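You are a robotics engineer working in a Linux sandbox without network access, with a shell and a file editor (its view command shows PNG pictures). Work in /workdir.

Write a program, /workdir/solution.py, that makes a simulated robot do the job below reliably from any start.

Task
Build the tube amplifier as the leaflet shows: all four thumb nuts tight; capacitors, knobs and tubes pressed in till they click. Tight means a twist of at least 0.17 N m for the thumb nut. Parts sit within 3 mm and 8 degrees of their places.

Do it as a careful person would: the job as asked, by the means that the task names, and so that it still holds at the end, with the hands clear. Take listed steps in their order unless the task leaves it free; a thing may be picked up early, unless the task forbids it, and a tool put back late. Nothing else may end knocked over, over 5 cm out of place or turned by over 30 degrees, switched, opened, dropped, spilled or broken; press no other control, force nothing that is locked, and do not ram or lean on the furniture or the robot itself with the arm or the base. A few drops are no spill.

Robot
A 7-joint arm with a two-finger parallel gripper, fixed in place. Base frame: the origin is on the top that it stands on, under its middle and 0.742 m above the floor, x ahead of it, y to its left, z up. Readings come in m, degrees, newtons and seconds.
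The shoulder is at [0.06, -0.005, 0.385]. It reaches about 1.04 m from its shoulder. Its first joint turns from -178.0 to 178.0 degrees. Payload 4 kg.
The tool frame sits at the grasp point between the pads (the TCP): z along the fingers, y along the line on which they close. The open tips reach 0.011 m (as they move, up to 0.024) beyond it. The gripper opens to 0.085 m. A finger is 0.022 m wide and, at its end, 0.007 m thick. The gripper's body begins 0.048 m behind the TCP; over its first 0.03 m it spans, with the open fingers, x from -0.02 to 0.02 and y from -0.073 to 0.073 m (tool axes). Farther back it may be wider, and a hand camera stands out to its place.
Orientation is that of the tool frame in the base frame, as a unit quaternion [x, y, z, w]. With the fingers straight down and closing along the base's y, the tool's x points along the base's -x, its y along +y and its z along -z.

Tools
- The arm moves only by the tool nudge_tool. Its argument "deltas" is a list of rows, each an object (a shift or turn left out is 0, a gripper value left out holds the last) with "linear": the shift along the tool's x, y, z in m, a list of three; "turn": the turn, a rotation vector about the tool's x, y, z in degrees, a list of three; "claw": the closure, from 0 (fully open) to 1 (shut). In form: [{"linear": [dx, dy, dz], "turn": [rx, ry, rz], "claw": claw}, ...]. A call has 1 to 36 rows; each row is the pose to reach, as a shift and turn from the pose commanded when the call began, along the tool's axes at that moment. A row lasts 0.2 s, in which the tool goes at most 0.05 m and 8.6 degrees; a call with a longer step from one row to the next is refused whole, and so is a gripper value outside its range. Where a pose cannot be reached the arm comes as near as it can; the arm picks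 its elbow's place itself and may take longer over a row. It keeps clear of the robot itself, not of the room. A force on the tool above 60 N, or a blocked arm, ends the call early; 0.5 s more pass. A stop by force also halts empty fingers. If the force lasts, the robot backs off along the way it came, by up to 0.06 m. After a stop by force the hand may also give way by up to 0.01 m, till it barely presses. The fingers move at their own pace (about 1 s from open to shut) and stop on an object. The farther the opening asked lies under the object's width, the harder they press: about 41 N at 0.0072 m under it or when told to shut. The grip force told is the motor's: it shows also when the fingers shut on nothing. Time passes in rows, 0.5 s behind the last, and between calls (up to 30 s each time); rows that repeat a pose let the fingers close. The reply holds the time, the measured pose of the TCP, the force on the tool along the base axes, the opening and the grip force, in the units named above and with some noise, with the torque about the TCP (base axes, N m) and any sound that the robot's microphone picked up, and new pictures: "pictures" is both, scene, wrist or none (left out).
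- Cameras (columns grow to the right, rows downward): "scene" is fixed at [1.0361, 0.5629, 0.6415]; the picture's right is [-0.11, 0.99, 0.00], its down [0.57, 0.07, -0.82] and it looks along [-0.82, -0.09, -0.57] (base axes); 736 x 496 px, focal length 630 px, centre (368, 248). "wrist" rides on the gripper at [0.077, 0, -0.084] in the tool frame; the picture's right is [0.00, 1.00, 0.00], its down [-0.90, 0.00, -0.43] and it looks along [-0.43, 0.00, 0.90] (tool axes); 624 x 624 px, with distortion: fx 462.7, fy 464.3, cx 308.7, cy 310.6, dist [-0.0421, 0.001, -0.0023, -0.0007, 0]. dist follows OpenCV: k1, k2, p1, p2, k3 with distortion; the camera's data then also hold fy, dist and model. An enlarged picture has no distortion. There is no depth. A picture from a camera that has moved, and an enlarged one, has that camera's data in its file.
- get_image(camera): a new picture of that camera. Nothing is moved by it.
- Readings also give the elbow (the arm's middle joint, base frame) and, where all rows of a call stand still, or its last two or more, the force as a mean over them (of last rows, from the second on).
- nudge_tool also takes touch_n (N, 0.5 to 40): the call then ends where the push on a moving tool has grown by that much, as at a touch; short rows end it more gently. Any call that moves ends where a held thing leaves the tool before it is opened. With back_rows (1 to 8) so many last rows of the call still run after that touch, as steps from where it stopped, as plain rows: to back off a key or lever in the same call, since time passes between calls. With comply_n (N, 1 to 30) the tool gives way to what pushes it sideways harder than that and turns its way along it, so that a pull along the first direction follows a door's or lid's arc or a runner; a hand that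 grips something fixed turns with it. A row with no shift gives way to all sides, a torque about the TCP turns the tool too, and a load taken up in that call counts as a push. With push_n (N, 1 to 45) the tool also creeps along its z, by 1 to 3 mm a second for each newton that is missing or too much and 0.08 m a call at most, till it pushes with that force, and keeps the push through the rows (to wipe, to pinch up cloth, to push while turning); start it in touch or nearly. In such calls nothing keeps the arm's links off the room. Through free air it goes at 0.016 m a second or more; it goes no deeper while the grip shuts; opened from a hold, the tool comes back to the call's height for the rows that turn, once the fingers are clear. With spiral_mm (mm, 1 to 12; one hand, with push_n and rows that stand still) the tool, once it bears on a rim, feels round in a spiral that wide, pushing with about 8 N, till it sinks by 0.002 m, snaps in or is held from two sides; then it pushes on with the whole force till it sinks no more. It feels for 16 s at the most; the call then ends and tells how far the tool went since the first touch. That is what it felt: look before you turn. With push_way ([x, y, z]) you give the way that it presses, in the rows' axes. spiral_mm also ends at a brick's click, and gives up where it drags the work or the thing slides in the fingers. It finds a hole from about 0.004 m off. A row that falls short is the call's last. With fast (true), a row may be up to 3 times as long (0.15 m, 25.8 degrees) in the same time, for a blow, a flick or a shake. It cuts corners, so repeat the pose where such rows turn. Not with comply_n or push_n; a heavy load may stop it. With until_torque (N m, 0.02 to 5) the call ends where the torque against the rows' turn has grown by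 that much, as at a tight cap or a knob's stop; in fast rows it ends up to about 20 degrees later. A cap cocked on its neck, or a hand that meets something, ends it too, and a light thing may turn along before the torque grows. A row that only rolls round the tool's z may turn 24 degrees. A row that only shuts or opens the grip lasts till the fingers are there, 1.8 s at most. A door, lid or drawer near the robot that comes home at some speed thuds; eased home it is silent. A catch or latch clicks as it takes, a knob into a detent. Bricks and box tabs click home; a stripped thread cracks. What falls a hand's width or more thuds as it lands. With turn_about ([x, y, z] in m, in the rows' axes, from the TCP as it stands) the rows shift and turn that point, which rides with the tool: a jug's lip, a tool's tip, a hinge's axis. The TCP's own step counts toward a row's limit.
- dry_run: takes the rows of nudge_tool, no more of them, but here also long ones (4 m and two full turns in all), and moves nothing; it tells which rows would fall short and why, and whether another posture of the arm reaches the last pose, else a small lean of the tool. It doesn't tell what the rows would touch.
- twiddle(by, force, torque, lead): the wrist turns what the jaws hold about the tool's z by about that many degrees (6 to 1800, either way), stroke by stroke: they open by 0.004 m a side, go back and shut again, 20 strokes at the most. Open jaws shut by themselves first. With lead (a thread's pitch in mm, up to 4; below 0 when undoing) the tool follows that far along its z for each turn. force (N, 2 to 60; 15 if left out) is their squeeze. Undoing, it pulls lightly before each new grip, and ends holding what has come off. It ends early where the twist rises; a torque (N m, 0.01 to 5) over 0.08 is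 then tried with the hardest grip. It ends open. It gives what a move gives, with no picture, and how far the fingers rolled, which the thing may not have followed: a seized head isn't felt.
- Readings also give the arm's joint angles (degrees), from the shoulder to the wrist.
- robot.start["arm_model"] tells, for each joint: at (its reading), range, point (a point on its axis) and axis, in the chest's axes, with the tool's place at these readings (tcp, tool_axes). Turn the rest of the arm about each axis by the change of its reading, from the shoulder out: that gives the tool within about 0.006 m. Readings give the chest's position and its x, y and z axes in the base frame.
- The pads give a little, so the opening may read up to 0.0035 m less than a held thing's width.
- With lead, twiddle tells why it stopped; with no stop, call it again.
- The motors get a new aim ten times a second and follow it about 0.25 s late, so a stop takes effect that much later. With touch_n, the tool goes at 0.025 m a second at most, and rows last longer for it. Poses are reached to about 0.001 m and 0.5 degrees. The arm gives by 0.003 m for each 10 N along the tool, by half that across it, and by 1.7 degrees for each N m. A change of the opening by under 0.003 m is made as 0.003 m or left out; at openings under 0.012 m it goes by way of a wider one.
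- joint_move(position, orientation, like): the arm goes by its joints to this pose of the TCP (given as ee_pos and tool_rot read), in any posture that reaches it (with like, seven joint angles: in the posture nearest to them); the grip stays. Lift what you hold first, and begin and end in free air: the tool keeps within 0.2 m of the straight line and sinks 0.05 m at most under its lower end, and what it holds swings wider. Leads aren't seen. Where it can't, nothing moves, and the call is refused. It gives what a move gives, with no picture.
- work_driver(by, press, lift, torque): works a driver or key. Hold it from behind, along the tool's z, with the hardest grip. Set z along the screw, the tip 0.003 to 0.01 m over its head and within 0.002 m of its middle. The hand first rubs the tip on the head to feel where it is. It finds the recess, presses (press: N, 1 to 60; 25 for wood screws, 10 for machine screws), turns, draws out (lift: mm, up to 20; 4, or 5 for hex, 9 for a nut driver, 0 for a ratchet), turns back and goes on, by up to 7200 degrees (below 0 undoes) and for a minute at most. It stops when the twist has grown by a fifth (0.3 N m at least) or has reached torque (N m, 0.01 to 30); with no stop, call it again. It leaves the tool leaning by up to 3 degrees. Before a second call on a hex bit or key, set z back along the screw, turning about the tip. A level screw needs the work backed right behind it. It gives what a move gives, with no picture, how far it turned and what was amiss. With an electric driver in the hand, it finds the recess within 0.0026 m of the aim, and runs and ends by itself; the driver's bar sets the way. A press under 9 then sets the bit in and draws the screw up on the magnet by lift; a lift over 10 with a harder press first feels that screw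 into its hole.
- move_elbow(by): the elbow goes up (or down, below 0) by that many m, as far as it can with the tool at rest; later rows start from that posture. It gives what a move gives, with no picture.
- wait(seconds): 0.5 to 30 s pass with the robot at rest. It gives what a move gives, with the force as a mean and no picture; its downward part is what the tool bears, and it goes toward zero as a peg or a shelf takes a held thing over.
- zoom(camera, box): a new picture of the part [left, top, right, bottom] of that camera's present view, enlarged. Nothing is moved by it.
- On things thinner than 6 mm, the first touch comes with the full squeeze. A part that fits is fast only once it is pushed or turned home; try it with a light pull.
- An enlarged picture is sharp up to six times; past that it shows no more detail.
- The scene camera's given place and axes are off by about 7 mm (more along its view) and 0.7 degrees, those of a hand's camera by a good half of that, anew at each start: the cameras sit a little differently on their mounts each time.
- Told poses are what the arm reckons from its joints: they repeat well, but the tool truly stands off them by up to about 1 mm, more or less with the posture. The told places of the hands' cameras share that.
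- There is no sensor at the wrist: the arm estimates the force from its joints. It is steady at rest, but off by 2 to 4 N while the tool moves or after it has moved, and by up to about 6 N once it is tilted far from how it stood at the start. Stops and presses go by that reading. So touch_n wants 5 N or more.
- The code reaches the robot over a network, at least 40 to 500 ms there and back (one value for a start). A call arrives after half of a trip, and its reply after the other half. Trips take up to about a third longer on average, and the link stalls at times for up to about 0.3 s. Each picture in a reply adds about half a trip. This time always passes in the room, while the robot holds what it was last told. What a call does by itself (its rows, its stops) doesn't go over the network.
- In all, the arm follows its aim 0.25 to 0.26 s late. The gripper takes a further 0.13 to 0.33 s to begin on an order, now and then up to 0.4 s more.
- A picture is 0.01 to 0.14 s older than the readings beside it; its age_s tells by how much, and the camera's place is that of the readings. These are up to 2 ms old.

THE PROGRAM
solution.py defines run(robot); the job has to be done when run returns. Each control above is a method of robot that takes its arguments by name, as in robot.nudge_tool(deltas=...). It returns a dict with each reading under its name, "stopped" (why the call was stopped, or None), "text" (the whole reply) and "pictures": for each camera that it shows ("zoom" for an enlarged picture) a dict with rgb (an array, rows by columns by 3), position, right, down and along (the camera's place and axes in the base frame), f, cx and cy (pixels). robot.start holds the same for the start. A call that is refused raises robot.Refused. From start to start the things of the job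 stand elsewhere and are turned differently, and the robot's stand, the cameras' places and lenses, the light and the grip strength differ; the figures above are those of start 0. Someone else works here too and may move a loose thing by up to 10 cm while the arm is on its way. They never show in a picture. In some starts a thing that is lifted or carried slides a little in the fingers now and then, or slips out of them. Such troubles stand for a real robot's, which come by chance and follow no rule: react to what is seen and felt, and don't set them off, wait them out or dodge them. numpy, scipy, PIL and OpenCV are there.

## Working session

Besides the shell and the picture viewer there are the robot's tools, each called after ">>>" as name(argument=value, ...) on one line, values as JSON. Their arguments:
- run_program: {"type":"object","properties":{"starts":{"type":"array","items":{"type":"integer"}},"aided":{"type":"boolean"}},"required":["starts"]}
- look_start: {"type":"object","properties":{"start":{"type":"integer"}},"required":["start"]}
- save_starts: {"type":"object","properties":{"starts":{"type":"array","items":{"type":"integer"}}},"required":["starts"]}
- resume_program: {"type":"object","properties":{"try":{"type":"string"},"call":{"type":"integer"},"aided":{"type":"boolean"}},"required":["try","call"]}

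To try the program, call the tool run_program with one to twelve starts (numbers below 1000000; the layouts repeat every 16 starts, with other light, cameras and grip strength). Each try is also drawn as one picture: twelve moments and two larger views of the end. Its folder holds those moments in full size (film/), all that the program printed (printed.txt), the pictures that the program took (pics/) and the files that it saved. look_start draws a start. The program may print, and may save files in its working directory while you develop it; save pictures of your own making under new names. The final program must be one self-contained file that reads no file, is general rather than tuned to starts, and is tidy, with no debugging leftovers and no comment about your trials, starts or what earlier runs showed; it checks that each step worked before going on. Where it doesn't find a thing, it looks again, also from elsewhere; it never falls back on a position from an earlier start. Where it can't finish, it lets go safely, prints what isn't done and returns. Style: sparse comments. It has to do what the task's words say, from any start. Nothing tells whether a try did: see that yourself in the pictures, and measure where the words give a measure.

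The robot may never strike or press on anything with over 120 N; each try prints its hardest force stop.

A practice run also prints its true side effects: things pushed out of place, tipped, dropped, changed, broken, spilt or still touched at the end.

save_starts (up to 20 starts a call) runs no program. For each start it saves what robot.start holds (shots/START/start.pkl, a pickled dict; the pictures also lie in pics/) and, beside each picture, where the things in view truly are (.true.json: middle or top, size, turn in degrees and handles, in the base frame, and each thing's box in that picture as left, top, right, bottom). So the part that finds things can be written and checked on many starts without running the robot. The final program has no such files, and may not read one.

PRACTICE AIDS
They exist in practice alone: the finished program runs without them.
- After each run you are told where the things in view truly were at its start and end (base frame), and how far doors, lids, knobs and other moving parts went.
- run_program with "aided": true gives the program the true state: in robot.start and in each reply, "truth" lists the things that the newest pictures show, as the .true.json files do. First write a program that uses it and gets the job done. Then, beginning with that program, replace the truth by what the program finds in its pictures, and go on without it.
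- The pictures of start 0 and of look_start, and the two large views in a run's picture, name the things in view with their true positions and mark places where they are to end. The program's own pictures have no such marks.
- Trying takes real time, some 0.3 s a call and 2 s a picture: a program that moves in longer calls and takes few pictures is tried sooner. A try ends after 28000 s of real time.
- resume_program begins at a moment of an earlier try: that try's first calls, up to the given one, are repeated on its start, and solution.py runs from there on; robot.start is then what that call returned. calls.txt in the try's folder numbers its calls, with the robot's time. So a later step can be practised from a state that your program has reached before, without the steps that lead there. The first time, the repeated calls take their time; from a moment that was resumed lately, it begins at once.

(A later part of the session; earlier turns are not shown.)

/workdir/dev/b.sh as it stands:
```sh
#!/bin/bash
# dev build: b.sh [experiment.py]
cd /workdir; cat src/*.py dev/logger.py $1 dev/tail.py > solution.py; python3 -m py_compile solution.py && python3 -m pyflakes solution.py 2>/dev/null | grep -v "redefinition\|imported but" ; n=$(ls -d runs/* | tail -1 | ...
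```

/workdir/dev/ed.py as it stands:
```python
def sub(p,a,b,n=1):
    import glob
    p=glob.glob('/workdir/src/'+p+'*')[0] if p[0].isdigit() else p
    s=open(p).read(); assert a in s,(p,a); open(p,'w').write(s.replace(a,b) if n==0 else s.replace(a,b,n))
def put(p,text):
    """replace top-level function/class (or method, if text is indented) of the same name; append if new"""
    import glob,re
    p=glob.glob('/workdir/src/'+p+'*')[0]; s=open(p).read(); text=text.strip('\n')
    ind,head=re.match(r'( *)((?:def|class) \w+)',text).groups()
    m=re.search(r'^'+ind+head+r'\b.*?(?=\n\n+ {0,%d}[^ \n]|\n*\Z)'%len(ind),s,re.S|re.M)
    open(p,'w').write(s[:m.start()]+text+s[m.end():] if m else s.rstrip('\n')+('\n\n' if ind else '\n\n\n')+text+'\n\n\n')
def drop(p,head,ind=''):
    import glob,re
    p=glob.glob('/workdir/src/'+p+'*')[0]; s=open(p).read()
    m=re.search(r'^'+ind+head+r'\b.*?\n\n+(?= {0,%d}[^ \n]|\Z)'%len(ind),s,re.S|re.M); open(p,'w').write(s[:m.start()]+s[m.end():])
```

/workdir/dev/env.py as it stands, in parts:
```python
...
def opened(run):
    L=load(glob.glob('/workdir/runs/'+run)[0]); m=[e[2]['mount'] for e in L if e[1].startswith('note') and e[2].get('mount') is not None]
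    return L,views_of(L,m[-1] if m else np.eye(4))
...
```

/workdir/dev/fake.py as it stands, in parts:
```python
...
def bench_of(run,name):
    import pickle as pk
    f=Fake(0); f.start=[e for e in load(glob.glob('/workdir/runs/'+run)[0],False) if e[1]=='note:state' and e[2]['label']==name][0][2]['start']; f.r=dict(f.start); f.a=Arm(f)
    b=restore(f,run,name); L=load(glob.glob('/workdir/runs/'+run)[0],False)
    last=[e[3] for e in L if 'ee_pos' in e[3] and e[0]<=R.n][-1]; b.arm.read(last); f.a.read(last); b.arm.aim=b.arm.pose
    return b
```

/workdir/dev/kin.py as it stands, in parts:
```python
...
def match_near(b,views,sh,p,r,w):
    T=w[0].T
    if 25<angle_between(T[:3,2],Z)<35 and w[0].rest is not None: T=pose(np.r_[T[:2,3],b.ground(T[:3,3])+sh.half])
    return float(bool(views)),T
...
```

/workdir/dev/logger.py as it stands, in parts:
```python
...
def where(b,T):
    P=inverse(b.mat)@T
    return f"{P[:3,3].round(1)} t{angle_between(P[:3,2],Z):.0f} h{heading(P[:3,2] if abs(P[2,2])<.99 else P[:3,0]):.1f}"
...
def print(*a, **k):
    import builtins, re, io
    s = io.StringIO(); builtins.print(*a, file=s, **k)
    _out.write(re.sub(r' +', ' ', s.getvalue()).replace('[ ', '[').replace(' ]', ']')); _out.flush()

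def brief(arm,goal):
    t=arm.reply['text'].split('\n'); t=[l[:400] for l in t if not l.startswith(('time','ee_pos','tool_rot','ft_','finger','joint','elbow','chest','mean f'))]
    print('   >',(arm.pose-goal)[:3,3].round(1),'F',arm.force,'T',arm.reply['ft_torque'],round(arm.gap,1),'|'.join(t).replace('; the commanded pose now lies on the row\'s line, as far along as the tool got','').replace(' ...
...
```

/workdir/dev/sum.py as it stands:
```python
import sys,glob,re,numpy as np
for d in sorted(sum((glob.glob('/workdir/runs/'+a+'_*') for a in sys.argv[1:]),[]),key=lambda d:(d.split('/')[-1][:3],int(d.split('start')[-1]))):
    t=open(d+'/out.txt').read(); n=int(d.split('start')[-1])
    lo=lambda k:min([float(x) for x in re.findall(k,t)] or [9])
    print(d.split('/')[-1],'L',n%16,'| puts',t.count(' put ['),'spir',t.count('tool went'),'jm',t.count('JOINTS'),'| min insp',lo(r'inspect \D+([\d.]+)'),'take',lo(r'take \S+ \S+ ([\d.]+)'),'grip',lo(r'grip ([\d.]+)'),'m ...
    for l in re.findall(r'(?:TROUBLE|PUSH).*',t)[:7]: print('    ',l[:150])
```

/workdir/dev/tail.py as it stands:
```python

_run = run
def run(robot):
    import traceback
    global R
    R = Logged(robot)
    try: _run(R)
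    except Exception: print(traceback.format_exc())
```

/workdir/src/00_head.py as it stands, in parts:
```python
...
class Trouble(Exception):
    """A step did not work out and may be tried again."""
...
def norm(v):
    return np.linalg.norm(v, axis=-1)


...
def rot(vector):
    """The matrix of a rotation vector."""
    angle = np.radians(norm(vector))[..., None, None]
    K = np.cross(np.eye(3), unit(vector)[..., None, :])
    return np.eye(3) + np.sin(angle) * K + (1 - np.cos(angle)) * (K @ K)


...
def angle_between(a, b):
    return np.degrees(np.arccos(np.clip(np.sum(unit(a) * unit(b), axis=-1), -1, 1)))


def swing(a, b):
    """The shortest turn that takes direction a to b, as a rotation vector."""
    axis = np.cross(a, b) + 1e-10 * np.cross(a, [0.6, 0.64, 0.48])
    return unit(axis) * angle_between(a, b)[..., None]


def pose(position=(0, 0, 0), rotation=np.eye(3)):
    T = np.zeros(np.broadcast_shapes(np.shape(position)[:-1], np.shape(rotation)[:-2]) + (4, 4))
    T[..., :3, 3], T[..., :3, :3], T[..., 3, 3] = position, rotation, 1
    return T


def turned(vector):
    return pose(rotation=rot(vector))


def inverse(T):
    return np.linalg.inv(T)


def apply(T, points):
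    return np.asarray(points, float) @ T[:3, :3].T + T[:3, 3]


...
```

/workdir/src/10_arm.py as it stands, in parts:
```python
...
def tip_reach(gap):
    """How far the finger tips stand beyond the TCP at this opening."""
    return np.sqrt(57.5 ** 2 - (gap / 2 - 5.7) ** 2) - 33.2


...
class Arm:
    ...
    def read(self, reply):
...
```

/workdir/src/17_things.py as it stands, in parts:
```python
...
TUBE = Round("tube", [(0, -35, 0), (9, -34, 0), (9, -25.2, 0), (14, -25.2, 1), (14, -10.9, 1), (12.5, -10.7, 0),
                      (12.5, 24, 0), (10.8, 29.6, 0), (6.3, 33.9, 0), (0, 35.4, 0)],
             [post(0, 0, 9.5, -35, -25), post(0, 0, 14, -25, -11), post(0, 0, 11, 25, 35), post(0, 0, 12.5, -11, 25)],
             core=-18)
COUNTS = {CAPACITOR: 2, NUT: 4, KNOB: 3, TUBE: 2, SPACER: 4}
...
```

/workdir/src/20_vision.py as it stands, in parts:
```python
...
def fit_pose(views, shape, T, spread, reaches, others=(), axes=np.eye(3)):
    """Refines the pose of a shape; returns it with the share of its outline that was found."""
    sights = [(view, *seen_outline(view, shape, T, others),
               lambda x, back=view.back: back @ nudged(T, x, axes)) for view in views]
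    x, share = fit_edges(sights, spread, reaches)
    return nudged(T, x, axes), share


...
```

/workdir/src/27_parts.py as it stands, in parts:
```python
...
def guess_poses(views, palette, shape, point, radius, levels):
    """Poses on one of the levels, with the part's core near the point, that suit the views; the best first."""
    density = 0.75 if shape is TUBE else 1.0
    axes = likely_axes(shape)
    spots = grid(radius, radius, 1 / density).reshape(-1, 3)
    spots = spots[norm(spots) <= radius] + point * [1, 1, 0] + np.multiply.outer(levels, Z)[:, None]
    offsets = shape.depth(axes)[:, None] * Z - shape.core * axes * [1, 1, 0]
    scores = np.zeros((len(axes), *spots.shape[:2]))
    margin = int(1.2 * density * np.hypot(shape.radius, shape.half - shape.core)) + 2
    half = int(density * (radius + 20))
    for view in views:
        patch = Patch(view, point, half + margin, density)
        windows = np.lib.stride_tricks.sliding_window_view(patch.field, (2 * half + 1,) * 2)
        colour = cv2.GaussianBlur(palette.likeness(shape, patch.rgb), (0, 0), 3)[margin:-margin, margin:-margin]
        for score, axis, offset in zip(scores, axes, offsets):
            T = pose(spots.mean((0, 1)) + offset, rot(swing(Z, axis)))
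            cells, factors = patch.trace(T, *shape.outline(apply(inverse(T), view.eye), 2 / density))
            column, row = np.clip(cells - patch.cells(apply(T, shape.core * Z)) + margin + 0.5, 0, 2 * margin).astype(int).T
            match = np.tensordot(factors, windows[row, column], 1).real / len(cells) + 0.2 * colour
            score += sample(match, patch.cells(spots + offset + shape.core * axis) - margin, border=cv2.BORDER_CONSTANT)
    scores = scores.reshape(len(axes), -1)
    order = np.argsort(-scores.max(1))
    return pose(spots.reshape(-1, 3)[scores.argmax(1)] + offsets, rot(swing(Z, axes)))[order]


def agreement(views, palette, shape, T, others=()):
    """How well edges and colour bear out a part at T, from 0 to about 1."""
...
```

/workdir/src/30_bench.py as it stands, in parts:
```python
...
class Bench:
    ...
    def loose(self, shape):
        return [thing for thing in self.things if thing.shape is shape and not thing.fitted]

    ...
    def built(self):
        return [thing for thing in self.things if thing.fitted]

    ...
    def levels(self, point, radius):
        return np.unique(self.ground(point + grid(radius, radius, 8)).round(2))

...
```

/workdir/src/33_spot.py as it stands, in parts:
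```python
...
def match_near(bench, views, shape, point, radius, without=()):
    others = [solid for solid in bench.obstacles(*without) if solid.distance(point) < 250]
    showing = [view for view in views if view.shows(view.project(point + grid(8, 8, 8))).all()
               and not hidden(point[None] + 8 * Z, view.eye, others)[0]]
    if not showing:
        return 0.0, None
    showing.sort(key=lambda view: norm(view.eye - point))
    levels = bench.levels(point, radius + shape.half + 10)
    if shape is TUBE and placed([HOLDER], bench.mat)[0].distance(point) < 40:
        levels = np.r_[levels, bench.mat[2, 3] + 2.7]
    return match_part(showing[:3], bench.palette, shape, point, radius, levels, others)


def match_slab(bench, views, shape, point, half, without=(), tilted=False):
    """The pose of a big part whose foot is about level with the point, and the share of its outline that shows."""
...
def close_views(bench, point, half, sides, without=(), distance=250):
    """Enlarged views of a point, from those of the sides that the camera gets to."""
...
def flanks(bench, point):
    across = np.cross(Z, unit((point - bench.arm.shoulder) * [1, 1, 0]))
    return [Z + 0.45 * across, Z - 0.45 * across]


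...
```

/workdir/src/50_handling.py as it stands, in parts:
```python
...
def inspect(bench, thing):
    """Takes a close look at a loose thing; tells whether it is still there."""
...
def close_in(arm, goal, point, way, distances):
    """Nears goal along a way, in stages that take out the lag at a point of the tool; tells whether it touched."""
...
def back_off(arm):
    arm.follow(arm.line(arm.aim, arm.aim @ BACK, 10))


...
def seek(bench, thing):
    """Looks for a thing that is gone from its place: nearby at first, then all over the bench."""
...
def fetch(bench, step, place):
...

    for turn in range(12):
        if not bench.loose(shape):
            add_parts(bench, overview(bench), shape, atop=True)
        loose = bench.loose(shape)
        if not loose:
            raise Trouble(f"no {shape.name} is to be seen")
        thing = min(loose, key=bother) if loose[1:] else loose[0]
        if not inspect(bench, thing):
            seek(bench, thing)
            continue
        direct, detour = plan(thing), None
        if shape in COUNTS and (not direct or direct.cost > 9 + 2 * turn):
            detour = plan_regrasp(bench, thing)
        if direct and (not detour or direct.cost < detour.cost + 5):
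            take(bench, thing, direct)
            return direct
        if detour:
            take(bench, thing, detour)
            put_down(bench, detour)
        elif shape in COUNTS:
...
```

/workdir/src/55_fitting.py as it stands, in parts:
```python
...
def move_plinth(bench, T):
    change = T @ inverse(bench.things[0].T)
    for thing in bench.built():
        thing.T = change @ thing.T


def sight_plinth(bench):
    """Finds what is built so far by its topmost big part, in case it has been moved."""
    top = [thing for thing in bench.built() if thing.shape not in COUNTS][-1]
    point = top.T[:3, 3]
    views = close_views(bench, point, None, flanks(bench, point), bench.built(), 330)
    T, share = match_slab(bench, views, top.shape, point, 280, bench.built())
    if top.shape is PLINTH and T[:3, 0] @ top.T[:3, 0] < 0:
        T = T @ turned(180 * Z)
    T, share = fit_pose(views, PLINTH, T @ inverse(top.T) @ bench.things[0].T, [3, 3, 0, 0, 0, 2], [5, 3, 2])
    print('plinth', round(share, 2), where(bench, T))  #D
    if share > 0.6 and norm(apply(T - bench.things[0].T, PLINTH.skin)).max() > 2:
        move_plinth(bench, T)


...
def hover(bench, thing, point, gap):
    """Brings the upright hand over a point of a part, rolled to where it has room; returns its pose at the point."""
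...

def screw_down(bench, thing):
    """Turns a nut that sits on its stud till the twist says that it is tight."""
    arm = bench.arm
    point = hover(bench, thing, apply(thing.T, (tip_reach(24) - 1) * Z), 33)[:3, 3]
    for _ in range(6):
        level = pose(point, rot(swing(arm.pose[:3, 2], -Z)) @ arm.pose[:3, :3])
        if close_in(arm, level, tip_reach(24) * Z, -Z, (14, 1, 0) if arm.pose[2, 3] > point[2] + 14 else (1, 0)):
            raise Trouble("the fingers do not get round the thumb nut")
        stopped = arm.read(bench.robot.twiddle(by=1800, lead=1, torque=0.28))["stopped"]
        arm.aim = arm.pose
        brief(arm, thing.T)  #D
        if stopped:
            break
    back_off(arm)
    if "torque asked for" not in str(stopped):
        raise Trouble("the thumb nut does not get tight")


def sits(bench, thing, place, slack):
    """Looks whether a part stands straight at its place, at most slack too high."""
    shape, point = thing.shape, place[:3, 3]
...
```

View /workdir/dev/a.png

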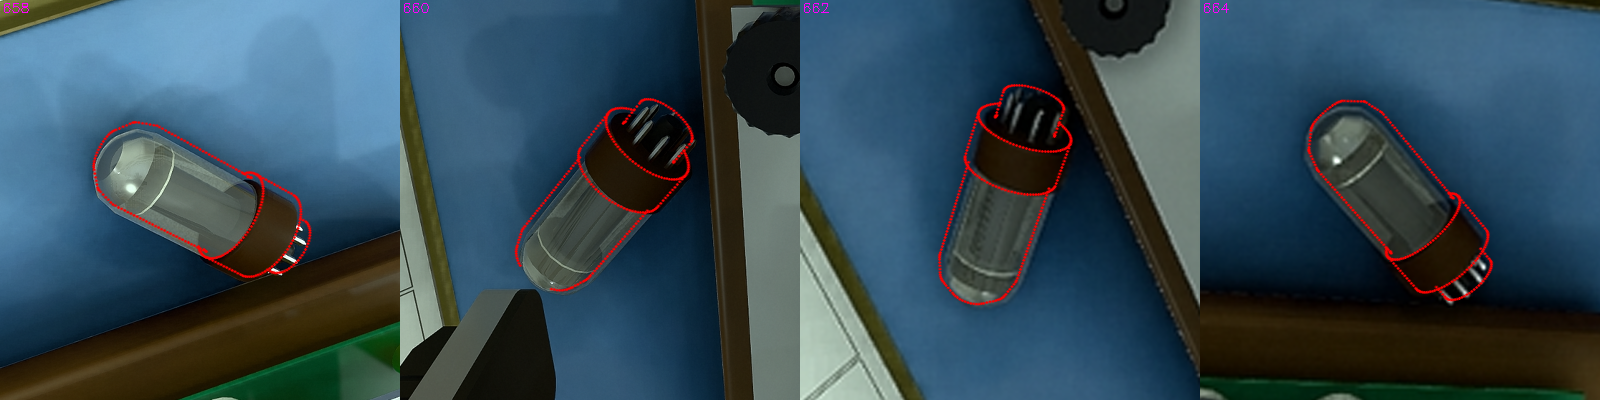

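```bash
cd /workdir; grep -B9 -A14 "TROUBLE 375" runs/026_start85/out.txt | cut -c1-330; grep -B5 -A10 "TROUBLE 783" runs/026_start75/out.txt | cut -c1-200; grep -B3 -A9 "TROUBLE 490" runs/026_start77/out.txt | cut -c1-150
```

```text
inspect thumb nut 0.64 [159. -146.4 6.4] t0 h-11.7 up 1.0 ERR[0.4 -0. 0.3]
 take 0 1.9 0.84 [0.03 -0.04]  lag [0.6 0.1 -0.6] gap 24.5 30.0 [2.4 -2.1 -0.1]
 grip 0.95 [0.2 -0. -0.1] [-0. -0.6 -0.] ERR[-0.1 0.4 0.2]
 grip 0.88 [-0.1 0. 0.1] [0. -0. 0.] ERR[0.2 -0.5 0.2]
 mark 0.82 [0.2 0.04] 0.0 0.5
 lag [-0.3 0.2 -0.1]  > [0.1 0.4 6.] F [1. -1.8 -1.] T [0.39, 0.0, -0.04] 24.5 stopped in row 6: touch
 lag [0. 0.1 0.1]  > [-0.4 -0.4 21.1] F [1.8 0. -2.6] T [0.19, 0.31, -0.03] 36.7 strokes: 6
 lag [0.1 0.9 0.9]  > [0.1 0.4 20.3] F [-0.5 -1.2 -4.6] T [0.46, -0.06, -0.09] 36.0 strokes: 5
 lag [0.1 -0.2 -0.6]  > [-0.3 -0.2 22.7] F [1.8 -1.3 -3.1] T [0.28, 0.19, -0.27] 36.0 strokes: 5|stopped: it turns too hard, or the strokes slip, at about 0.24 N m
TROUBLE 375 thumb nut: the thumb nut does not get tight
== thumb nut (-88, 46) t 815.3
STATE 9a call 377
plinth 0.52 [0.1 -7.9 -0.] t0 h0.3
 seat 0.68 [0.1 0.2 0.] 1.8 home ERR[-0.5 -0.7 0.5]
 lag [-0.1 -0.2 -0.1]  > [-0.1 0.2 22.9] F [0.9 -0.8 -1.6] T [0.2, 0.09, -0.3] 36.7 strokes: 2|stopped: the twist at the wrist rose to the torque asked for
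 seat 0.72 [0.3 0.3 -0.5] 1.0 home ERR[-0.5 -0.7 0.5]
== thumb nut (88, 46) t 857.3
STATE 8 call 396
inspect thumb nut 0.73 [205.3 -251.3 -2.6] t0 h-11.7 up 1.0 ERR[-0. -0.3 0.2]
 take 0 1.9 0.85 [0.2 -0.27]  lag [-0.1 0. -0.4] gap 24.8 29.8 [-0.5 -1.6 -1.5]
 grip 0.83 [0.2 -0. -0.1] [0. -0.5 0.] ERR[0.7 0. -0.2]
 grip 0.87 [0. -0. -0.] [0.1 -0.1 0.] ERR[-0.3 0.1 0.1]
 mark 0.83 [0.02 -0.03] 0.0 0.5
 lag [0. 0.3 -0.3]  > [0.4 0.2 6.2] F [2.4 -0.4 -2.2] T [0.41, 0.4, -0.23] 24.8 stopped in row 5: touch
 strokes 3 [(3, 85, -32), (4, 0, -32), (4, 85, -32), (4, 0, -52)]
 lag [-0.2 -0.2 -0.6] PUSH tube 85 False None [36.2 -0.2 1.3] [35. 0. 0.] 769
inspect tube 0.45 [257.9 192.9 4.] t92 h35.5 up 1 ERR[-0.1 -0.1 -0.4]
 take -120 10.3 0.73 [-0.08 0.33]  lag [-0.3 0.5 0.] gap 26.4 43.6 [-2.5 -0.5 -0.4]
 grip 0.47 [-0.8 -0.3 -2.3] [0.4 -12.2 -0.6] ERR[-3.2 1.8 1.2]
TROUBLE 783 tube: the tube does not sit in the fingers as it should
== tube (-55, 16) t 2073.4
STATE 1a call 787
inspect tube 0.47 [258.3 189.3 4.5] t93 h27.7 up 1 ERR[0.1 0. 0.1]
plinth 0.51 [0.2 -9.3 -0.] t0 h-0.1
inspect tube 0.45 [258.3 189.4 4.3] t93 h27.7 up 1 ERR[0. 0.1 -0.1]
 take -120 11.1 0.72 [-0.06 -0.09]  lag [0.1 0.2 -1.] gap 24.8 43.8 [-2. 0.7 -0.3]
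 grip 0.76 [-0.5 -0. 0.8] [0.4 -1. -0.6] ERR[0.2 0.6 -1.1]
 grip 0.7 [-0.2 0.1 0.1] [-0.2 -0.3 0.3] ERR[0.2 -0.2 -1.]
 lag [-0.2 -0.2 0.2]  put [-0.75 0.93 -0.8] [220. -100. 13.6] t92 h-85.8
inspect tube 0.55 [221.8 -99.2 13.1] t93 h-86.8 up 1 ERR[0.7 -0. -0.3]
inspect thumb nut 0.65 [186.7 -174.7 -3.2] t0 h-13.0 up 1.0 ERR[0.2 -0.8 -0.3]
 take 0 2.7 0.84 [0.06 -0.14]  lag [0. -0. 0.4] gap 24.4 34.9 [-1.7 0.3 -1.3]
 grip 0.94 [0.7 0. -0.6] [0.1 -0.7 0.] ERR[0.4 0. -0.3]
TROUBLE 490 thumb nut: the arm stopped on its way (stopped in row 11: the held thing left the tool; the commanded pose is now the measured one)
== thumb nut (-88, -46) t 1454.4
STATE 6a call 492
inspect thumb nut 0.19 [-39.3 -86.2 13.] t73 h89.4 STATE seek500 call 500
S thumb nut 0.71 [18.9 -100.4 6.4] t0 h-13.0
plinth 0.53 [0.4 -11.7 -0.] t0 h-0.3
inspect thumb nut 0.61 [19.2 -100.8 5.9] t0 h-13.0 up 1.0 ERR[0.3 -0.7 -0.2]
 take 0 4.6 0.73 [-0.37 -0.07]  lag [0.3 -0.4 -0.3] gap 24.0 35.2 [-1.7 1.7 0.6]
 grip 0.93 [0.1 0. -0.5] [0.1 -0.3 0.] ERR[0.3 -0.1 0.2]
 grip 0.9 [-0.1 -0. 0.] [0.2 -0.1 0.] ERR[0.8 -0.5 -0.5]
```

```bash
cd /workdir; export OMP_NUM_THREADS=1; cat > dev/e.py <<'EOF'
exec(open('dev/ed.py').read())
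sub('27','''    """Poses on one of the levels, with the part's core near the point, that suit the views; the best first."""''',
'''    """Poses on one of the levels, with the part's core near the point, each after how well it suits the views."""''')
sub('27','''    order = np.argsort(-scores.max(1))
    return pose(spots.reshape(-1, 3)[scores.argmax(1)] + offsets, rot(swing(Z, axes)))[order]
''','''    return zip(scores.max(1), pose(spots.reshape(-1, 3)[scores.argmax(1)] + offsets, rot(swing(Z, axes))))
''')
put('27','''
def match_part(views, palette, shape, point, radius, levels, others, hints):
    """The best pose of a part near the point or one of the hints, after how well it agrees with the views."""
    guesses = [guess for tier in np.unique((levels - levels.min()) // 14) for guess in
               guess_poses(views, palette, shape, point, radius, levels[(levels - levels.min()) // 14 == tier])]
    starts, found = [], []
    for _, T in sorted(guesses, key=lambda guess: -guess[0])[:30]:
        slants = [angle_between(T[:3, 2], start[:3, 2]) for start in starts]
        if len(starts) < 4 and all(20 < slant < (181 if shape is TUBE else 160) for slant in slants) or T[2, 2] == 1:
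            starts.append(T)
    for T in starts + hints:
        upright = T[2, 2] > 0.999
        for reaches in ([2, 1.5], [1, 0.8]):
            T, _ = fit_pose(views, shape, T, [2, 2, 1, *[0 if upright else 5] * 3], reaches, others)
        found.append((agreement(views, palette, shape, T, others) + 0.03 * upright, T))
    return max(found, key=lambda one: one[0])
''')
sub('33','''    return match_part(showing[:3], bench.palette, shape, point, radius, levels, others)''',
'''    hints = [thing.T for thing in without if abs(thing.T[2, 2]) < 0.98]
    return match_part(showing[:3], bench.palette, shape, point, radius, levels, others, hints)''')
put('55','''
def sight_plinth(bench):
    """Finds what is built so far by its topmost big part, in case it has been moved."""
    plinth, top = bench.things[0], [thing for thing in bench.built() if thing.shape not in COUNTS][-1]
    point = top.T[:3, 3]
    views = close_views(bench, point, None, flanks(bench, point), bench.built(), 330)
    T, share = match_slab(bench, views, top.shape, point, 280, bench.built())
    if top is plinth and T[:3, 0] @ top.T[:3, 0] < 0:
        T = T @ turned(180 * Z)
    print('plinth', round(share, 2), where(bench, T), (T - top.T)[:3, 3])  #D
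    if share > 0.6 and norm(apply(T - top.T, top.shape.skin)).max() > 3:
        move_plinth(bench, T @ inverse(top.T) @ plinth.T)
''')
put('55','''
def screw_down(bench, thing):
    """Turns a nut that sits on its stud till it takes the twist asked for, or the fingers slip twice at nearly that."""
    arm, slips, tight = bench.arm, [], False
    point = hover(bench, thing, apply(thing.T, (tip_reach(24) - 1) * Z), 33)[:3, 3]
    for _ in range(7):
        level = pose(point, rot(swing(arm.pose[:3, 2], -Z)) @ arm.pose[:3, :3])
        if close_in(arm, level, tip_reach(24) * Z, -Z, (14, 1, 0) if arm.pose[2, 3] > point[2] + 14 else (1, 0)):
            raise Trouble("the fingers do not get round the thumb nut")
        stopped = arm.read(bench.robot.twiddle(by=1800, lead=1, torque=0.28))["stopped"] or ""
        arm.aim = arm.pose
        brief(arm, thing.T)  #D
        slips += [float(twist) for twist in re.findall(r"at about ([\\d.]+) N m", stopped)]
        tight = "torque asked for" in stopped or sum(twist >= 0.21 for twist in slips) >= 2
        if tight or len(slips) > 2 or stopped and "N m" not in stopped:
            break
    back_off(arm)
    if not tight:
        raise Trouble("the thumb nut does not get tight")
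''')
sub('50','''        if not inspect(bench, thing):
            seek(bench, thing)
            continue
''','''        if not inspect(bench, thing):
            thing.failed.append(None)
            seek(bench, thing)
            continue
''')
EOF
python3 dev/e.py; cat > dev/t.py <<'EOF'
from fake import *
import time
L,V=opened('026_start77'); b=bench_of('026_start77','2'); th=b.loose(TUBE)[0]; T=th.T
for hint in (0,1):
    th.T=T if hint else pose(T[:3,3]); t0=time.time()
    s,P=match_near(b,[V[658],V[660]],TUBE,apply(T,-18*Z),12,[th]); print(s,where(b,P),time.time()-t0,b.levels(T[:3,3],57))
EOF
python3 dev/t.py
```

```text
0.5078036502834197 [35.9 99.1 13.] t93 h137.5 1.8800017833709717 [-7.12 1.88 25.88 66.48]
0.5078036502834197 [35.9 99.1 13.] t93 h137.5 1.9267146587371826 [-7.12 1.88 25.88 66.48]
```

```bash
cd /workdir; dev/b.sh
```

```text
(no output)
```

>>> run_program(starts=[93,80,89,74,76,79,83,84], aided=true)

```text
start 93: the program ran to its end; ended at 3441 s after 1208 calls; force stops 0; side effects: none; picture: runs/027_start93/film.png
truly, at the start (base frame, m): amplifier plinth middle [0.412, 0.417, 0.039], turned 13.0 degrees; circuit board middle [0.143, 0.427, 0.025], turned 13.0 degrees; cover plate middle [0.672, 0.493, 0.021], turned 13.0 degrees; brass spacer middle [0.101, 0.278, 0.016], turned 13.0 degrees; brass spacer middle [0.149, 0.29, 0.016], turned 13.0 degrees; brass spacer middle [0.338, 0.21, 0.007], turned 68.0 degrees; brass spacer middle [0.464, 0.175, 0.007], turned -60.0 degrees; capacitor middle [0.478, 0.557, 0.011], turned 41.0 degrees; capacitor middle [0.254, 0.538, 0.011], turned -69.0 degrees; thumb nut middle [0.631, 0.299, -0.001], turned -152.0 degrees; thumb nut middle [0.639, 0.357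, 0.008], turned 147.0 degrees; thumb nut middle [0.731, 0.192, -0.001], turned 6.0 degrees; thumb nut middle [0.715, 0.326, 0.005], turned -59.0 degrees; amplifier tube middle [0.423, 0.533, 0.016], turned 151.0 degrees; amplifier tube middle [0.616, 0.758, 0.007], turned 101.0 degrees; control knob middle [0.552, 0.224, 0.002], turned -130.0 degrees
truly, at the end (base frame, m): amplifier plinth middle [0.412, 0.418, 0.039], turned 13.0 degrees; circuit board middle [0.413, 0.419, 0.056], turned 13.0 degrees; cover plate middle [0.412, 0.418, 0.082], turned 13.0 degrees; brass spacer middle [0.337, 0.353, 0.05], turned -15.0 degrees; brass spacer middle [0.508, 0.392, 0.05], turned -26.0 degrees; brass spacer middle [0.488, 0.483, 0.05], turned 86.0 degrees; thumb nut middle [0.337, 0.353, 0.073], turned 142.0 degrees; thumb nut middle [0.316, 0.443, 0.073], turned 108.0 degrees; thumb nut middle [0.488, 0.482, 0.073], turned 36.0 degrees; thumb nut middle [0.508, 0.393, 0.073], turned 92.0 degrees; amplifier tube middle [0.463, 0.446, 0.094], turned -57.0 degrees; amplifier tube middle [0.612, 0.661, 0.007], turned 107.0 degrees; control knob middle [0.377, 0.373, 0.077], turned -101.0 degrees; control knob middle [0.465, 0.394, 0.077], turned 39.0 degrees; control knob middle [0.421, 0.383, 0.077], turned 111.0 degrees; project board middle [0.41, 0.427, 0.004], turned 13.0 degrees

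start 80: the program ran to its end; ended at 2293 s after 832 calls; force stops 0; side effects: none; picture: runs/027_start80/film.png
truly, at the start (base frame, m): amplifier plinth middle [0.159, 0.549, 0.044], turned 42.0 degrees; circuit board middle [-0.081, 0.426, 0.03], turned 42.0 degrees; cover plate middle [0.349, 0.742, 0.026], turned 42.0 degrees; brass spacer middle [-0.046, 0.276, 0.021], turned 42.0 degrees; brass spacer middle [-0.009, 0.31, 0.021], turned 42.0 degrees; brass spacer middle [0.197, 0.308, 0.012], turned -108.0 degrees; brass spacer middle [0.153, 0.226, 0.012], turned -61.0 degrees; capacitor middle [-0.002, 0.593, 0.016], turned -54.0 degrees; capacitor middle [0.048, 0.623, 0.016], turned -66.0 degrees; thumb nut middle [0.405, 0.51, 0.004], turned -61.0 degrees; thumb nut middle [0.494, 0.616, 0.004], turned -53.0 degrees; thumb nut middle [0.521, 0.667, 0.01], turned 87.0 degrees; thumb nut middle [0.514, 0.544, 0.004], turned 43.0 degrees; amplifier tube middle [0.15, 0.698, 0.021], turned -103.0 degrees; amplifier tube middle [0.214, 0.858, 0.016], turned 74.0 degrees; control knob middle [0.32, 0.528, 0.016], turned 32.0 degrees
truly, at the end (base frame, m): amplifier plinth middle [0.159, 0.549, 0.044], turned 42.0 degrees; circuit board middle [0.159, 0.55, 0.061], turned 42.0 degrees; cover plate middle [0.159, 0.55, 0.087], turned 42.0 degrees; brass spacer middle [0.255, 0.575, 0.055], turned 73.0 degrees; brass spacer middle [0.194, 0.643, 0.055], turned 79.0 degrees; brass spacer middle [0.124, 0.457, 0.055], turned -30.0 degrees; thumb nut middle [0.194, 0.642, 0.078], turned -46.0 degrees; thumb nut middle [0.255, 0.574, 0.078], turned -93.0 degrees; thumb nut middle [0.125, 0.456, 0.078], turned 165.0 degrees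; thumb nut middle [0.063, 0.525, 0.078], turned 84.0 degrees; amplifier tube middle [0.19, 0.598, 0.099], turned 34.0 degrees; amplifier tube middle [0.217, 0.865, 0.016], turned 48.0 degrees; control knob middle [0.15, 0.493, 0.082], turned 33.0 degrees; control knob middle [0.217, 0.553, 0.082], turned 127.0 degrees; control knob middle [0.183, 0.523, 0.082], turned 36.0 degrees; amplifier leaflet middle [-0.036, 0.745, 0.131], turned 42.0 degrees

start 89: the program ran to its end; ended at 446 s after 191 calls; force stops 0; side effects: none; picture: runs/027_start89/film.png
truly, at the start (base frame, m): amplifier plinth middle [0.222, 0.518, 0.045], turned 34.0 degrees; circuit board middle [-0.034, 0.433, 0.032], turned 34.0 degrees; cover plate middle [0.438, 0.68, 0.027], turned 34.0 degrees; brass spacer middle [-0.022, 0.279, 0.023], turned 34.0 degrees; brass spacer middle [0.02, 0.306, 0.023], turned 34.0 degrees; brass spacer middle [0.151, 0.268, 0.006], turned 35.0 degrees; brass spacer middle [0.252, 0.385, 0.023], turned 136.0 degrees; capacitor middle [0.031, 0.562, 0.018], turned -116.0 degrees; capacitor middle [0.138, 0.608, 0.018], turned -33.0 degrees; thumb nut middle [0.469, 0.422, 0.006], turned -163.0 degrees; thumb nut middle [0.519, 0.478, 0.006], turned 65.0 degrees; thumb nut middle [0.603, 0.601, 0.015], turned -65.0 degrees; thumb nut middle [0.485, 0.562, 0.015], turned 91.0 degrees; amplifier tube middle [0.17, 0.654, 0.022], turned -164.0 degrees; amplifier tube middle [0.365, 0.763, 0.046], turned 34.0 degrees; control knob middle [0.362, 0.411, 0.008], turned 114.0 degrees
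truly, at the end (base frame, m): amplifier plinth middle [0.222, 0.518, 0.045], turned 34.0 degrees; circuit board middle [-0.034, 0.433, 0.032], turned 34.0 degrees; cover plate middle [0.438, 0.68, 0.027], turned 34.0 degrees; brass spacer middle [-0.022, 0.279, 0.023], turned 34.0 degrees; brass spacer middle [0.02, 0.306, 0.023], turned 34.0 degrees; brass spacer middle [0.151, 0.268, 0.006], turned 35.0 degrees; brass spacer middle [0.252, 0.385, 0.023], turned 136.0 degrees; capacitor middle [0.031, 0.562, 0.018], turned -116.0 degrees; capacitor middle [0.138, 0.608, 0.018], turned -33.0 degrees; thumb nut middle [0.469, 0.422, 0.006], turned -163.0 degrees; thumb nut middle [0.519, 0.478, 0.006], turned 65.0 degrees; thumb nut middle [0.603, 0.601, 0.015], turned -65.0 degrees; thumb nut middle [0.485, 0.562, 0.015], turned 91.0 degrees; amplifier tube middle [0.17, 0.654, 0.022], turned -164.0 degrees; amplifier tube middle [0.365, 0.763, 0.046], turned 34.0 degrees; control knob middle [0.362, 0.411, 0.008], turned 114.0 degrees

start 74: the program ran to its end; ended at 2055 s after 788 calls; force stops 0; side effects: none; picture: runs/027_start74/film.png
truly, at the start (base frame, m): amplifier plinth middle [0.23, 0.526, 0.037], turned 32.0 degrees; circuit board middle [-0.028, 0.449, 0.023], turned 32.0 degrees; cover plate middle [0.452, 0.681, 0.018], turned 32.0 degrees; brass spacer middle [-0.02, 0.294, 0.014], turned 32.0 degrees; brass spacer middle [0.069, 0.233, -0.003], turned 31.0 degrees; brass spacer middle [0.358, 0.34, 0.005], turned 131.0 degrees; brass spacer middle [0.124, 0.237, 0.005], turned 109.0 degrees; capacitor middle [0.126, 0.578, 0.009], turned 5.0 degrees; capacitor middle [0.074, 0.565, 0.009], turned -111.0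 degrees; thumb nut middle [0.463, 0.487, 0.003], turned 44.0 degrees; thumb nut middle [0.474, 0.571, 0.006], turned 32.0 degrees; thumb nut middle [0.512, 0.514, 0.002], turned -41.0 degrees; thumb nut middle [0.556, 0.57, 0.006], turned 20.0 degrees; amplifier tube middle [0.228, 0.695, 0.013], turned -44.0 degrees; amplifier tube middle [0.381, 0.767, 0.038], turned 32.0 degrees; control knob middle [0.351, 0.39, -0.001], turned -28.0 degrees
truly, at the end (base frame, m): amplifier plinth middle [0.23, 0.526, 0.037], turned 32.0 degrees; circuit board middle [0.23, 0.527, 0.054], turned 32.0 degrees; cover plate middle [0.23, 0.526, 0.08], turned 32.0 degrees; brass spacer middle [0.28, 0.612, 0.047], turned 44.0 degrees; brass spacer middle [0.179, 0.441, 0.047], turned -42.0 degrees; brass spacer middle [0.329, 0.534, 0.047], turned 111.0 degrees; thumb nut middle [0.329, 0.534, 0.07], turned 156.0 degrees; thumb nut middle [0.131, 0.519, 0.07], turned 29.0 degrees; thumb nut middle [0.28, 0.612, 0.07], turned 78.0 degrees; thumb nut middle [0.18, 0.441, 0.07], turned 29.0 degrees; amplifier tube middle [0.175, 0.512, 0.092], turned 84.0 degrees; amplifier tube middle [0.268, 0.57, 0.092], turned 42.0 degrees; control knob middle [0.287, 0.52, 0.075], turned -83.0 degrees; control knob middle [0.249, 0.496, 0.075], turned -7.0 degrees; control knob middle [0.211, 0.473, 0.075], turned 178.0 degrees; project board middle [0.225, 0.535, 0.002], turned 32.0 degrees

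start 76: the program ran to its end; ended at 1982 s after 779 calls; force stops 0; side effects: none; picture: runs/027_start76/film.png
truly, at the start (base frame, m): amplifier plinth middle [0.427, 0.361, 0.044], turned 9.0 degrees; circuit board middle [0.159, 0.391, 0.03], turned 9.0 degrees; cover plate middle [0.691, 0.418, 0.026], turned 9.0 degrees; brass spacer middle [0.106, 0.246, 0.021], turned 9.0 degrees; brass spacer middle [0.155, 0.254, 0.021], turned 9.0 degrees; brass spacer middle [0.293, 0.284, 0.021], turned 22.0 degrees; brass spacer middle [0.404, 0.114, 0.012], turned 136.0 degrees; capacitor middle [0.269, 0.484, 0.016], turned 175.0 degrees; capacitor middle [0.463, 0.471, 0.016], turned -49.0 degrees; thumb nut middle [0.636, 0.141, 0.004], turned 30.0 degrees; thumb nut middle [0.765, 0.226, 0.004], turned 168.0 degrees; thumb nut middle [0.786, 0.3, 0.013], turned -112.0 degrees; thumb nut middle [0.706, 0.193, 0.004], turned -106.0 degrees; amplifier tube middle [0.548, 0.519, 0.021], turned -166.0 degrees; amplifier tube middle [0.713, 0.588, 0.017], turned 58.0 degrees; control knob middle [0.33, 0.233, 0.016], turned -33.0 degrees
truly, at the end (base frame, m): amplifier plinth middle [0.427, 0.361, 0.044], turned 9.0 degrees; circuit board middle [0.428, 0.361, 0.061], turned 9.0 degrees; cover plate middle [0.428, 0.361, 0.087], turned 9.0 degrees; thumb nut middle [0.507, 0.42, 0.078], turned 54.0 degrees; thumb nut middle [0.347, 0.302, 0.078], turned -175.0 degrees; thumb nut middle [0.521, 0.329, 0.078], turned -108.0 degrees; thumb nut middle [0.333, 0.393, 0.078], turned -77.0 degrees; amplifier tube middle [0.371, 0.368, 0.099], turned 102.0 degrees; amplifier tube middle [0.48, 0.385, 0.099], turned 22.0 degrees;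 control knob middle [0.478, 0.332, 0.082], turned -74.0 degrees; control knob middle [0.389, 0.318, 0.082], turned 173.0 degrees; control knob middle [0.433, 0.325, 0.082], turned 80.0 degrees; project board middle [0.425, 0.372, 0.009], turned 9.0 degrees; amplifier leaflet middle [0.385, 0.633, 0.131], turned 9.0 degrees

start 79: the program ran to its end; ended at 2078 s after 777 calls; force stops 0; side effects: none; picture: runs/027_start79/film.png
truly, at the start (base frame, m): amplifier plinth middle [0.45, 0.268, 0.042], turned 0.0 degrees; circuit board middle [0.206, 0.389, 0.029], turned -3.0 degrees; cover plate middle [0.733, 0.31, 0.024], turned -3.0 degrees; brass spacer middle [0.125, 0.258, 0.02], turned -3.0 degrees; brass spacer middle [0.175, 0.256, 0.02], turned -3.0 degrees; brass spacer middle [0.245, 0.173, 0.02], turned 116.0 degrees; brass spacer middle [0.275, 0.251, 0.02], turned -3.0 degrees; capacitor middle [0.398, 0.462, 0.015], turned -111.0 degrees; capacitor middle [0.602, 0.409, 0.015], turned 179.0 degrees; thumb nut middle [0.627, 0.069, 0.003], turned -33.0 degrees; thumb nut middle [0.846, 0.159, 0.012], turned -42.0 degrees; thumb nut middle [0.773, 0.137, 0.009], turned 175.0 degrees; thumb nut middle [0.73, 0.152, 0.012], turned 96.0 degrees; amplifier tube middle [0.548, 0.445, 0.019], turned 69.0 degrees; amplifier tube middle [0.723, 0.421, 0.043], turned -3.0 degrees; control knob middle [0.467, 0.095, 0.005], turned 157.0 degrees
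truly, at the end (base frame, m): amplifier plinth middle [0.451, 0.266, 0.042], turned -1.0 degrees; circuit board middle [0.452, 0.266, 0.059], turned -1.0 degrees; cover plate middle [0.451, 0.267, 0.085], turned -1.0 degrees; brass spacer middle [0.539, 0.218, 0.053], turned -51.0 degrees; brass spacer middle [0.54, 0.31, 0.053], turned -37.0 degrees; thumb nut middle [0.54, 0.311, 0.076], turned -21.0 degrees; thumb nut middle [0.363, 0.222, 0.076], turned -34.0 degrees; thumb nut middle [0.539, 0.219, 0.076], turned -39.0 degrees; thumb nut middle [0.364, 0.314, 0.076], turned 80.0 degrees; amplifier tube middle [0.397, 0.283, 0.097], turned 48.0 degrees; amplifier tube middle [0.507, 0.281, 0.097], turned -17.0 degrees; control knob middle [0.451, 0.23, 0.08], turned -132.0 degrees; control knob middle [0.406, 0.231, 0.08], turned -160.0 degrees; control knob middle [0.496, 0.229, 0.08], turned -147.0 degrees; project board middle [0.463, 0.318, 0.008], turned -3.0 degrees; amplifier leaflet middle [0.475, 0.582, 0.129], turned -3.0 degrees

start 83: the program ran to its end; ended at 1973 s after 797 calls; force stops 0; side effects: none; picture: runs/027_start83/film.png
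truly, at the start (base frame, m): amplifier plinth middle [0.413, 0.408, 0.046], turned 10.0 degrees; circuit board middle [0.144, 0.43, 0.032], turned 10.0 degrees; cover plate middle [0.675, 0.471, 0.027], turned 10.0 degrees; brass spacer middle [0.177, 0.193, 0.006], turned 9.0 degrees; brass spacer middle [0.144, 0.293, 0.023], turned 10.0 degrees; brass spacer middle [0.477, 0.182, 0.014], turned -100.0 degrees; brass spacer middle [0.353, 0.206, 0.014], turned -111.0 degrees; capacitor middle [0.38, 0.534, 0.018], turned -34.0 degrees; capacitor middle [0.3, 0.54, 0.018], turned 44.0 degrees; thumb nut middle [0.623, 0.321, 0.015], turned -74.0 degrees; thumb nut middle [0.634, 0.253, 0.006], turned -81.0 degrees; thumb nut middle [0.847, 0.361, 0.015], turned 163.0 degrees; thumb nut middle [0.671, 0.152, 0.006], turned -98.0 degrees; amplifier tube middle [0.484, 0.568, 0.022], turned 19.0 degrees; amplifier tube middle [0.641, 0.576, 0.047], turned 10.0 degrees; control knob middle [0.284, 0.155, 0.008], turned 141.0 degrees
truly, at the end (base frame, m): amplifier plinth middle [0.413, 0.407, 0.046], turned 10.0 degrees; circuit board middle [0.414, 0.408, 0.063], turned 10.0 degrees; cover plate middle [0.413, 0.408, 0.089], turned 10.0 degrees; brass spacer middle [0.335, 0.346, 0.056], turned 25.0 degrees; brass spacer middle [0.508, 0.378, 0.056], turned -22.0 degrees; brass spacer middle [0.492, 0.469, 0.056], turned -77.0 degrees; thumb nut middle [0.491, 0.469, 0.079], turned -73.0 degrees; thumb nut middle [0.508, 0.378, 0.079], turned -75.0 degrees; thumb nut middle [0.335, 0.346, 0.079], turned 175.0 degrees; thumb nut middle [0.318, 0.437, 0.079], turned -63.0 degrees; amplifier tube middle [0.357, 0.414, 0.101], turned -84.0 degrees; amplifier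 tube middle [0.465, 0.434, 0.101], turned 12.0 degrees; control knob middle [0.376, 0.365, 0.083], turned 158.0 degrees; control knob middle [0.42, 0.373, 0.083], turned -143.0 degrees; control knob middle [0.464, 0.381, 0.083], turned 154.0 degrees; project board middle [0.411, 0.418, 0.011], turned 10.0 degrees

start 84: the program ran to its end; ended at 228 s after 110 calls; force stops 0; side effects: none; picture: runs/027_start84/film.png
truly, at the start (base frame, m): amplifier plinth middle [0.48, 0.198, 0.039], turned -13.0 degrees; circuit board middle [0.242, 0.324, 0.025], turned -13.0 degrees; cover plate middle [0.747, 0.154, 0.021], turned -13.0 degrees; brass spacer middle [0.139, 0.208, 0.016], turned -13.0 degrees; brass spacer middle [0.188, 0.197, 0.016], turned -13.0 degrees; brass spacer middle [0.281, 0.069, 0.007], turned 79.0 degrees; brass spacer middle [0.43, -0.022, 0.007], turned 10.0 degrees; capacitor middle [0.441, 0.349, 0.011], turned 99.0 degrees; capacitor middle [0.608, 0.305, 0.011], turned -135.0 degrees; thumb nut middle [0.624, -0.031, -0.001], turned 37.0 degrees; thumb nut middle [0.732, 0.003, 0.008], turned -62.0 degrees; thumb nut middle [0.712, -0.1, -0.001], turned -107.0 degrees; thumb nut middle [0.668, 0.013, 0.008], turned 166.0 degrees; amplifier tube middle [0.554, 0.305, 0.016], turned -52.0 degrees; amplifier tube middle [0.78, 0.298, 0.016], turned 152.0 degrees; control knob middle [0.55, 0.019, 0.006], turned 111.0 degrees
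truly, at the end (base frame, m): amplifier plinth middle [0.48, 0.198, 0.039], turned -13.0 degrees; circuit board middle [0.242, 0.324, 0.025], turned -13.0 degrees; cover plate middle [0.747, 0.154, 0.021], turned -13.0 degrees; brass spacer middle [0.139, 0.208, 0.016], turned -13.0 degrees; brass spacer middle [0.188, 0.197, 0.016], turned -13.0 degrees; brass spacer middle [0.281, 0.069, 0.007], turned 79.0 degrees; brass spacer middle [0.43, -0.022, 0.007], turned 10.0 degrees; capacitor middle [0.441, 0.349, 0.011], turned 99.0 degrees; capacitor middle [0.608, 0.305, 0.011], turned -135.0 degrees; thumb nut middle [0.624, -0.031, -0.001], turned 37.0 degrees; thumb nut middle [0.732, 0.003, 0.008], turned -62.0 degrees; thumb nut middle [0.712, -0.1, -0.001], turned -107.0 degrees; thumb nut middle [0.668, 0.013, 0.008], turned 166.0 degrees; amplifier tube middle [0.554, 0.305, 0.016], turned -52.0 degrees; amplifier tube middle [0.78, 0.298, 0.016], turned 152.0 degrees; control knob middle [0.55, 0.019, 0.006], turned 111.0 degrees
```

```bash
cd /workdir; python3 dev/sum.py 027 | cut -c1-140; head -c 1500 runs/027_start89/out.txt; echo ======; head -c 1500 runs/027_start84/out.txt
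```

```text
027_start74 L 10 | puts 5 spir 0 jm 4 | min insp 0.36 take 0.75 grip 0.73 mark 0.77 seat 0.68 | The amplifier is built.
     TROUBLE 305 spacer: the fingers do not get round the spacer
027_start76 L 12 | puts 6 spir 2 jm 1 | min insp 0.48 take 0.72 grip 0.76 mark 0.74 seat 0.7 | The amplifier is built.
027_start79 L 15 | puts 4 spir 2 jm 3 | min insp 0.5 take 0.72 grip 0.68 mark 0.0 seat 0.69 | The amplifier is built.
     TROUBLE 339 cover plate: the stud is not where it was
027_start80 L 0 | puts 5 spir 2 jm 3 | min insp 0.05 take 0.11 grip 0.74 mark 0.76 seat 0.69 | Not done: tube
     TROUBLE 85 capacitor: the capacitor is not where it was
     PUSH tube 85 False None [-12.1 -21. 0.1] [-12.5 -21.7 0.] 765
     PUSH tube 85 False None [27.4 30.2 10.7] [30.6 25.7 0.] 776
     TROUBLE 781 tube: the hand does not get at the tube
     TROUBLE 791 tube: the hand does not get at the tube
     TROUBLE 801 tube: the hand does not get at the tube
     TROUBLE 811 tube: the hand does not get at the tube
027_start83 L 3 | puts 5 spir 1 jm 2 | min insp 0.47 take 0.16 grip 0.73 mark 0.79 seat 0.7 | The amplifier is built.
     TROUBLE 67 circuit board: the circuit board is not where it was
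027_start84 L 4 | puts 0 spir 0 jm 0 | min insp 9 take 9 grip 9 mark 9 seat 9 | Not done: circuit board, capacitor, capacitor, spacer, space
027_start89 L 9 | puts 0 spir 0 jm 21 | min insp 9 take 9 grip 9 mark 9 seat 9 | Not done: circuit board, capacitor, capacitor, spacer, spac
027_start93 L 13 | puts 2 spir 0 jm 2 | min insp 0.12 take 0.77 grip 0.83 mark 0.76 seat 0.72 | Not done: tube
     PUSH tube 85 False None [19.7 -34.3 -0.4] [20. -34.6 0.] 686
     PUSH tube 85 False None [6.9 -39.3 -0.5] [6.9 -39.4 0.] 697
     PUSH tube 85 False None [7.6 -39.2 -0.3] [6.9 -39.4 0.] 708
     PUSH tube 85 False None [-7.2 -39.6 0.4] [-6.9 -39.4 0.] 731
     PUSH tube 85 False None [-7.3 -12.7 0.5] [-7.5 -13. 0.] 754
     PUSH tube 85 False None [5.4 -29.3 0.6] [5.2 -29.5 0.] 765
     PUSH tube 85 False None [-14.7 -12.8 0.9] [-15.3 -12.9 0.] 788
 JOINTS 2 [93. 24. 3. 124. -26. 26. -134.] REFUSED
 JOINTS 1 [93. 24. 3. 124. -26. 26. -134.] REFUSED
 JOINTS 1 [93. 24. 3. 124. -26. 26. -134.] REFUSED
 JOINTS 1 [93. 24. 3. 124. -26. 26. -134.] REFUSED
 JOINTS 1 [93. 24. 3. 124. -26. 26. -134.]  JOINTS 1 [93. 32. -16. 120. 22. 20. 66.] S plinth 0.97 [0.2 -10.1 -0.] t0 h-0.0
S circuit board 0.99 [-260. 60.3 0.] t0 h-0.0
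S cover plate 0.96 [270.3 4.9 0.] t0 h0.0
S? capacitor 0.49 0.69 [-19.8 111.2 8.4] t88 h113.3
S? capacitor 0.47 0.65 [-134.8 132. 8.9] t89 h-149.9
S thumb nut 0.78 [244.2 -119.1 6.3] t0 h-33.5
S thumb nut 0.76 [364.3 -152.2 5.9] t0 h-33.5
S thumb nut 0.76 [153.1 -226.6 -2.8] t0 h-33.5
S thumb nut 0.76 [226.1 -207.4 -2.8] t0 h-33.5
S knob 0.73 [-43.1 -258.8 -0.2] t0 h-33.5
S knob 0.75 [-175.6 -201.6 0.2] t0 h-33.5
S knob 0.76 [57.7 -176.9 -0.1] t0 h-33.5
S tube 0.6 [255.3 115.2 37.3] t0 h-33.5
S tube 0.55 [32.8 132.2 12.8] t93 h162.0
S spacer 0.81 [-335. -75. 14.1] t0 h-33.5
S spacer 0.81 [-284.9 -75. 14.] t0 h-33.5
S spacer 0.81 [-47.9 -137. 14.4] t0 h-33.5
S? spacer 0.47 0.24 [185.3 107. 10.5] t73 h89.9
S? spacer 0.44 0.37 [266.2 101.5 9.8] t77 h0.2
S? spacer 0.43 0.59 [-196.3 -179.7 -3.6] t90 h91.5
STATE noway63 call 63
survey: there is no free way
 JOINTS 2 [93. 23. -2. 125. -10. 21. -95.] REFUSED
 JOINTS 1 [93. 23. -2. 125. -10. 21. -95.] REFUSED
 JOINTS 1 [93. 23. -2. 125. -10. 21. -95.] REFUSED
 JOINTS 1 [93. 23. -2. 125. -10. 21. -95.]  JOINTS 1 [93. 29. -12. 124. 18. 15. 92.] S plinth 0.88 [0.4 -10.3 ======
S plinth 0.9 [0.4 -10.1 -0.] t0 h-0.0
S circuit board 0.96 [-259.4 60.2 0.] t0 h-0.0
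S cover plate 0.95 [270.4 4.8 0.] t0 h-0.0
S capacitor 0.65 [-70.3 129.3 9.4] t88 h111.4
S capacitor 0.54 [101.1 121.1 9.8] t92 h57.7
S thumb nut 0.79 [289.3 -145.4 5.6] t0 h12.6
S thumb nut 0.77 [191.3 -202.1 -3.4] t0 h12.6
S thumb nut 0.76 [224.3 -150.2 5.4] t0 h12.6
S thumb nut 0.81 [291.3 -250.9 -4.] t0 h12.6
S knob 0.8 [-66.8 -222.1 0.3] t0 h12.6
S knob 0.76 [107.7 -169.3 4.7] t30 h-93.0
S knob 0.79 [-67.4 -124.2 10.1] t0 h12.6
S tube 0.55 [49.2 109.5 12.7] t92 h-39.4
S tube 0.49 [270.8 152.8 12.6] t92 h164.6
S spacer 0.69 [-0.5 -235.9 5.3] t0 h12.6
S spacer 0.74 [-334.2 -74.7 13.7] t0 h12.6
S spacer 0.74 [-284.3 -74.8 13.4] t0 h12.6
S? spacer 0.57 0.75 [-165. -179.4 4.6] t0 h12.6
STATE noway38 call 38
survey: there is no free way
S plinth 0.95 [0.2 -9.8 -0.] t0 h-0.1
S circuit board 0.97 [-259.8 60.2 0.] t0 h-0.1
S cover plate 0.9 [270.1 5.2 0.] t0 h-0.0
S capacitor 0.55 [100.8 121.5 9.8] t88 h57.8
S capacitor 0.59 [-70.7 129.3 9.6] t87 h111.5
S thumb nut 0.77 [289.4 -145. 5.6] t0 h12.7
S thumb nut 0.76 [224.3 -149.8 5.4] t0 h12.7
S thumb nut 0.76 [191.1 -201.6 -3.1] t0 h12.7
S thumb nut 0.79 [291.6 -250.6 -3.5] t0 h12.7
S knob 0.79 [-67. -221.6 0.6] t0 h12.7
S knob 0.76 [-67.7 -123.8 10.4] t0 h12.7
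S knob 0.8 [107.3 -168.8 6.2] t29 h-91.9
S tube 0.53 [48.8 109.5 13.5] t92 h-39.2
S tube 0.48 [270.6 152.9 12.6] t92 h165.1
S spacer 0.68 [-0.9 -235.8 5.3] t0 h12.7
S spacer 0.76 [-284.7 -74
```

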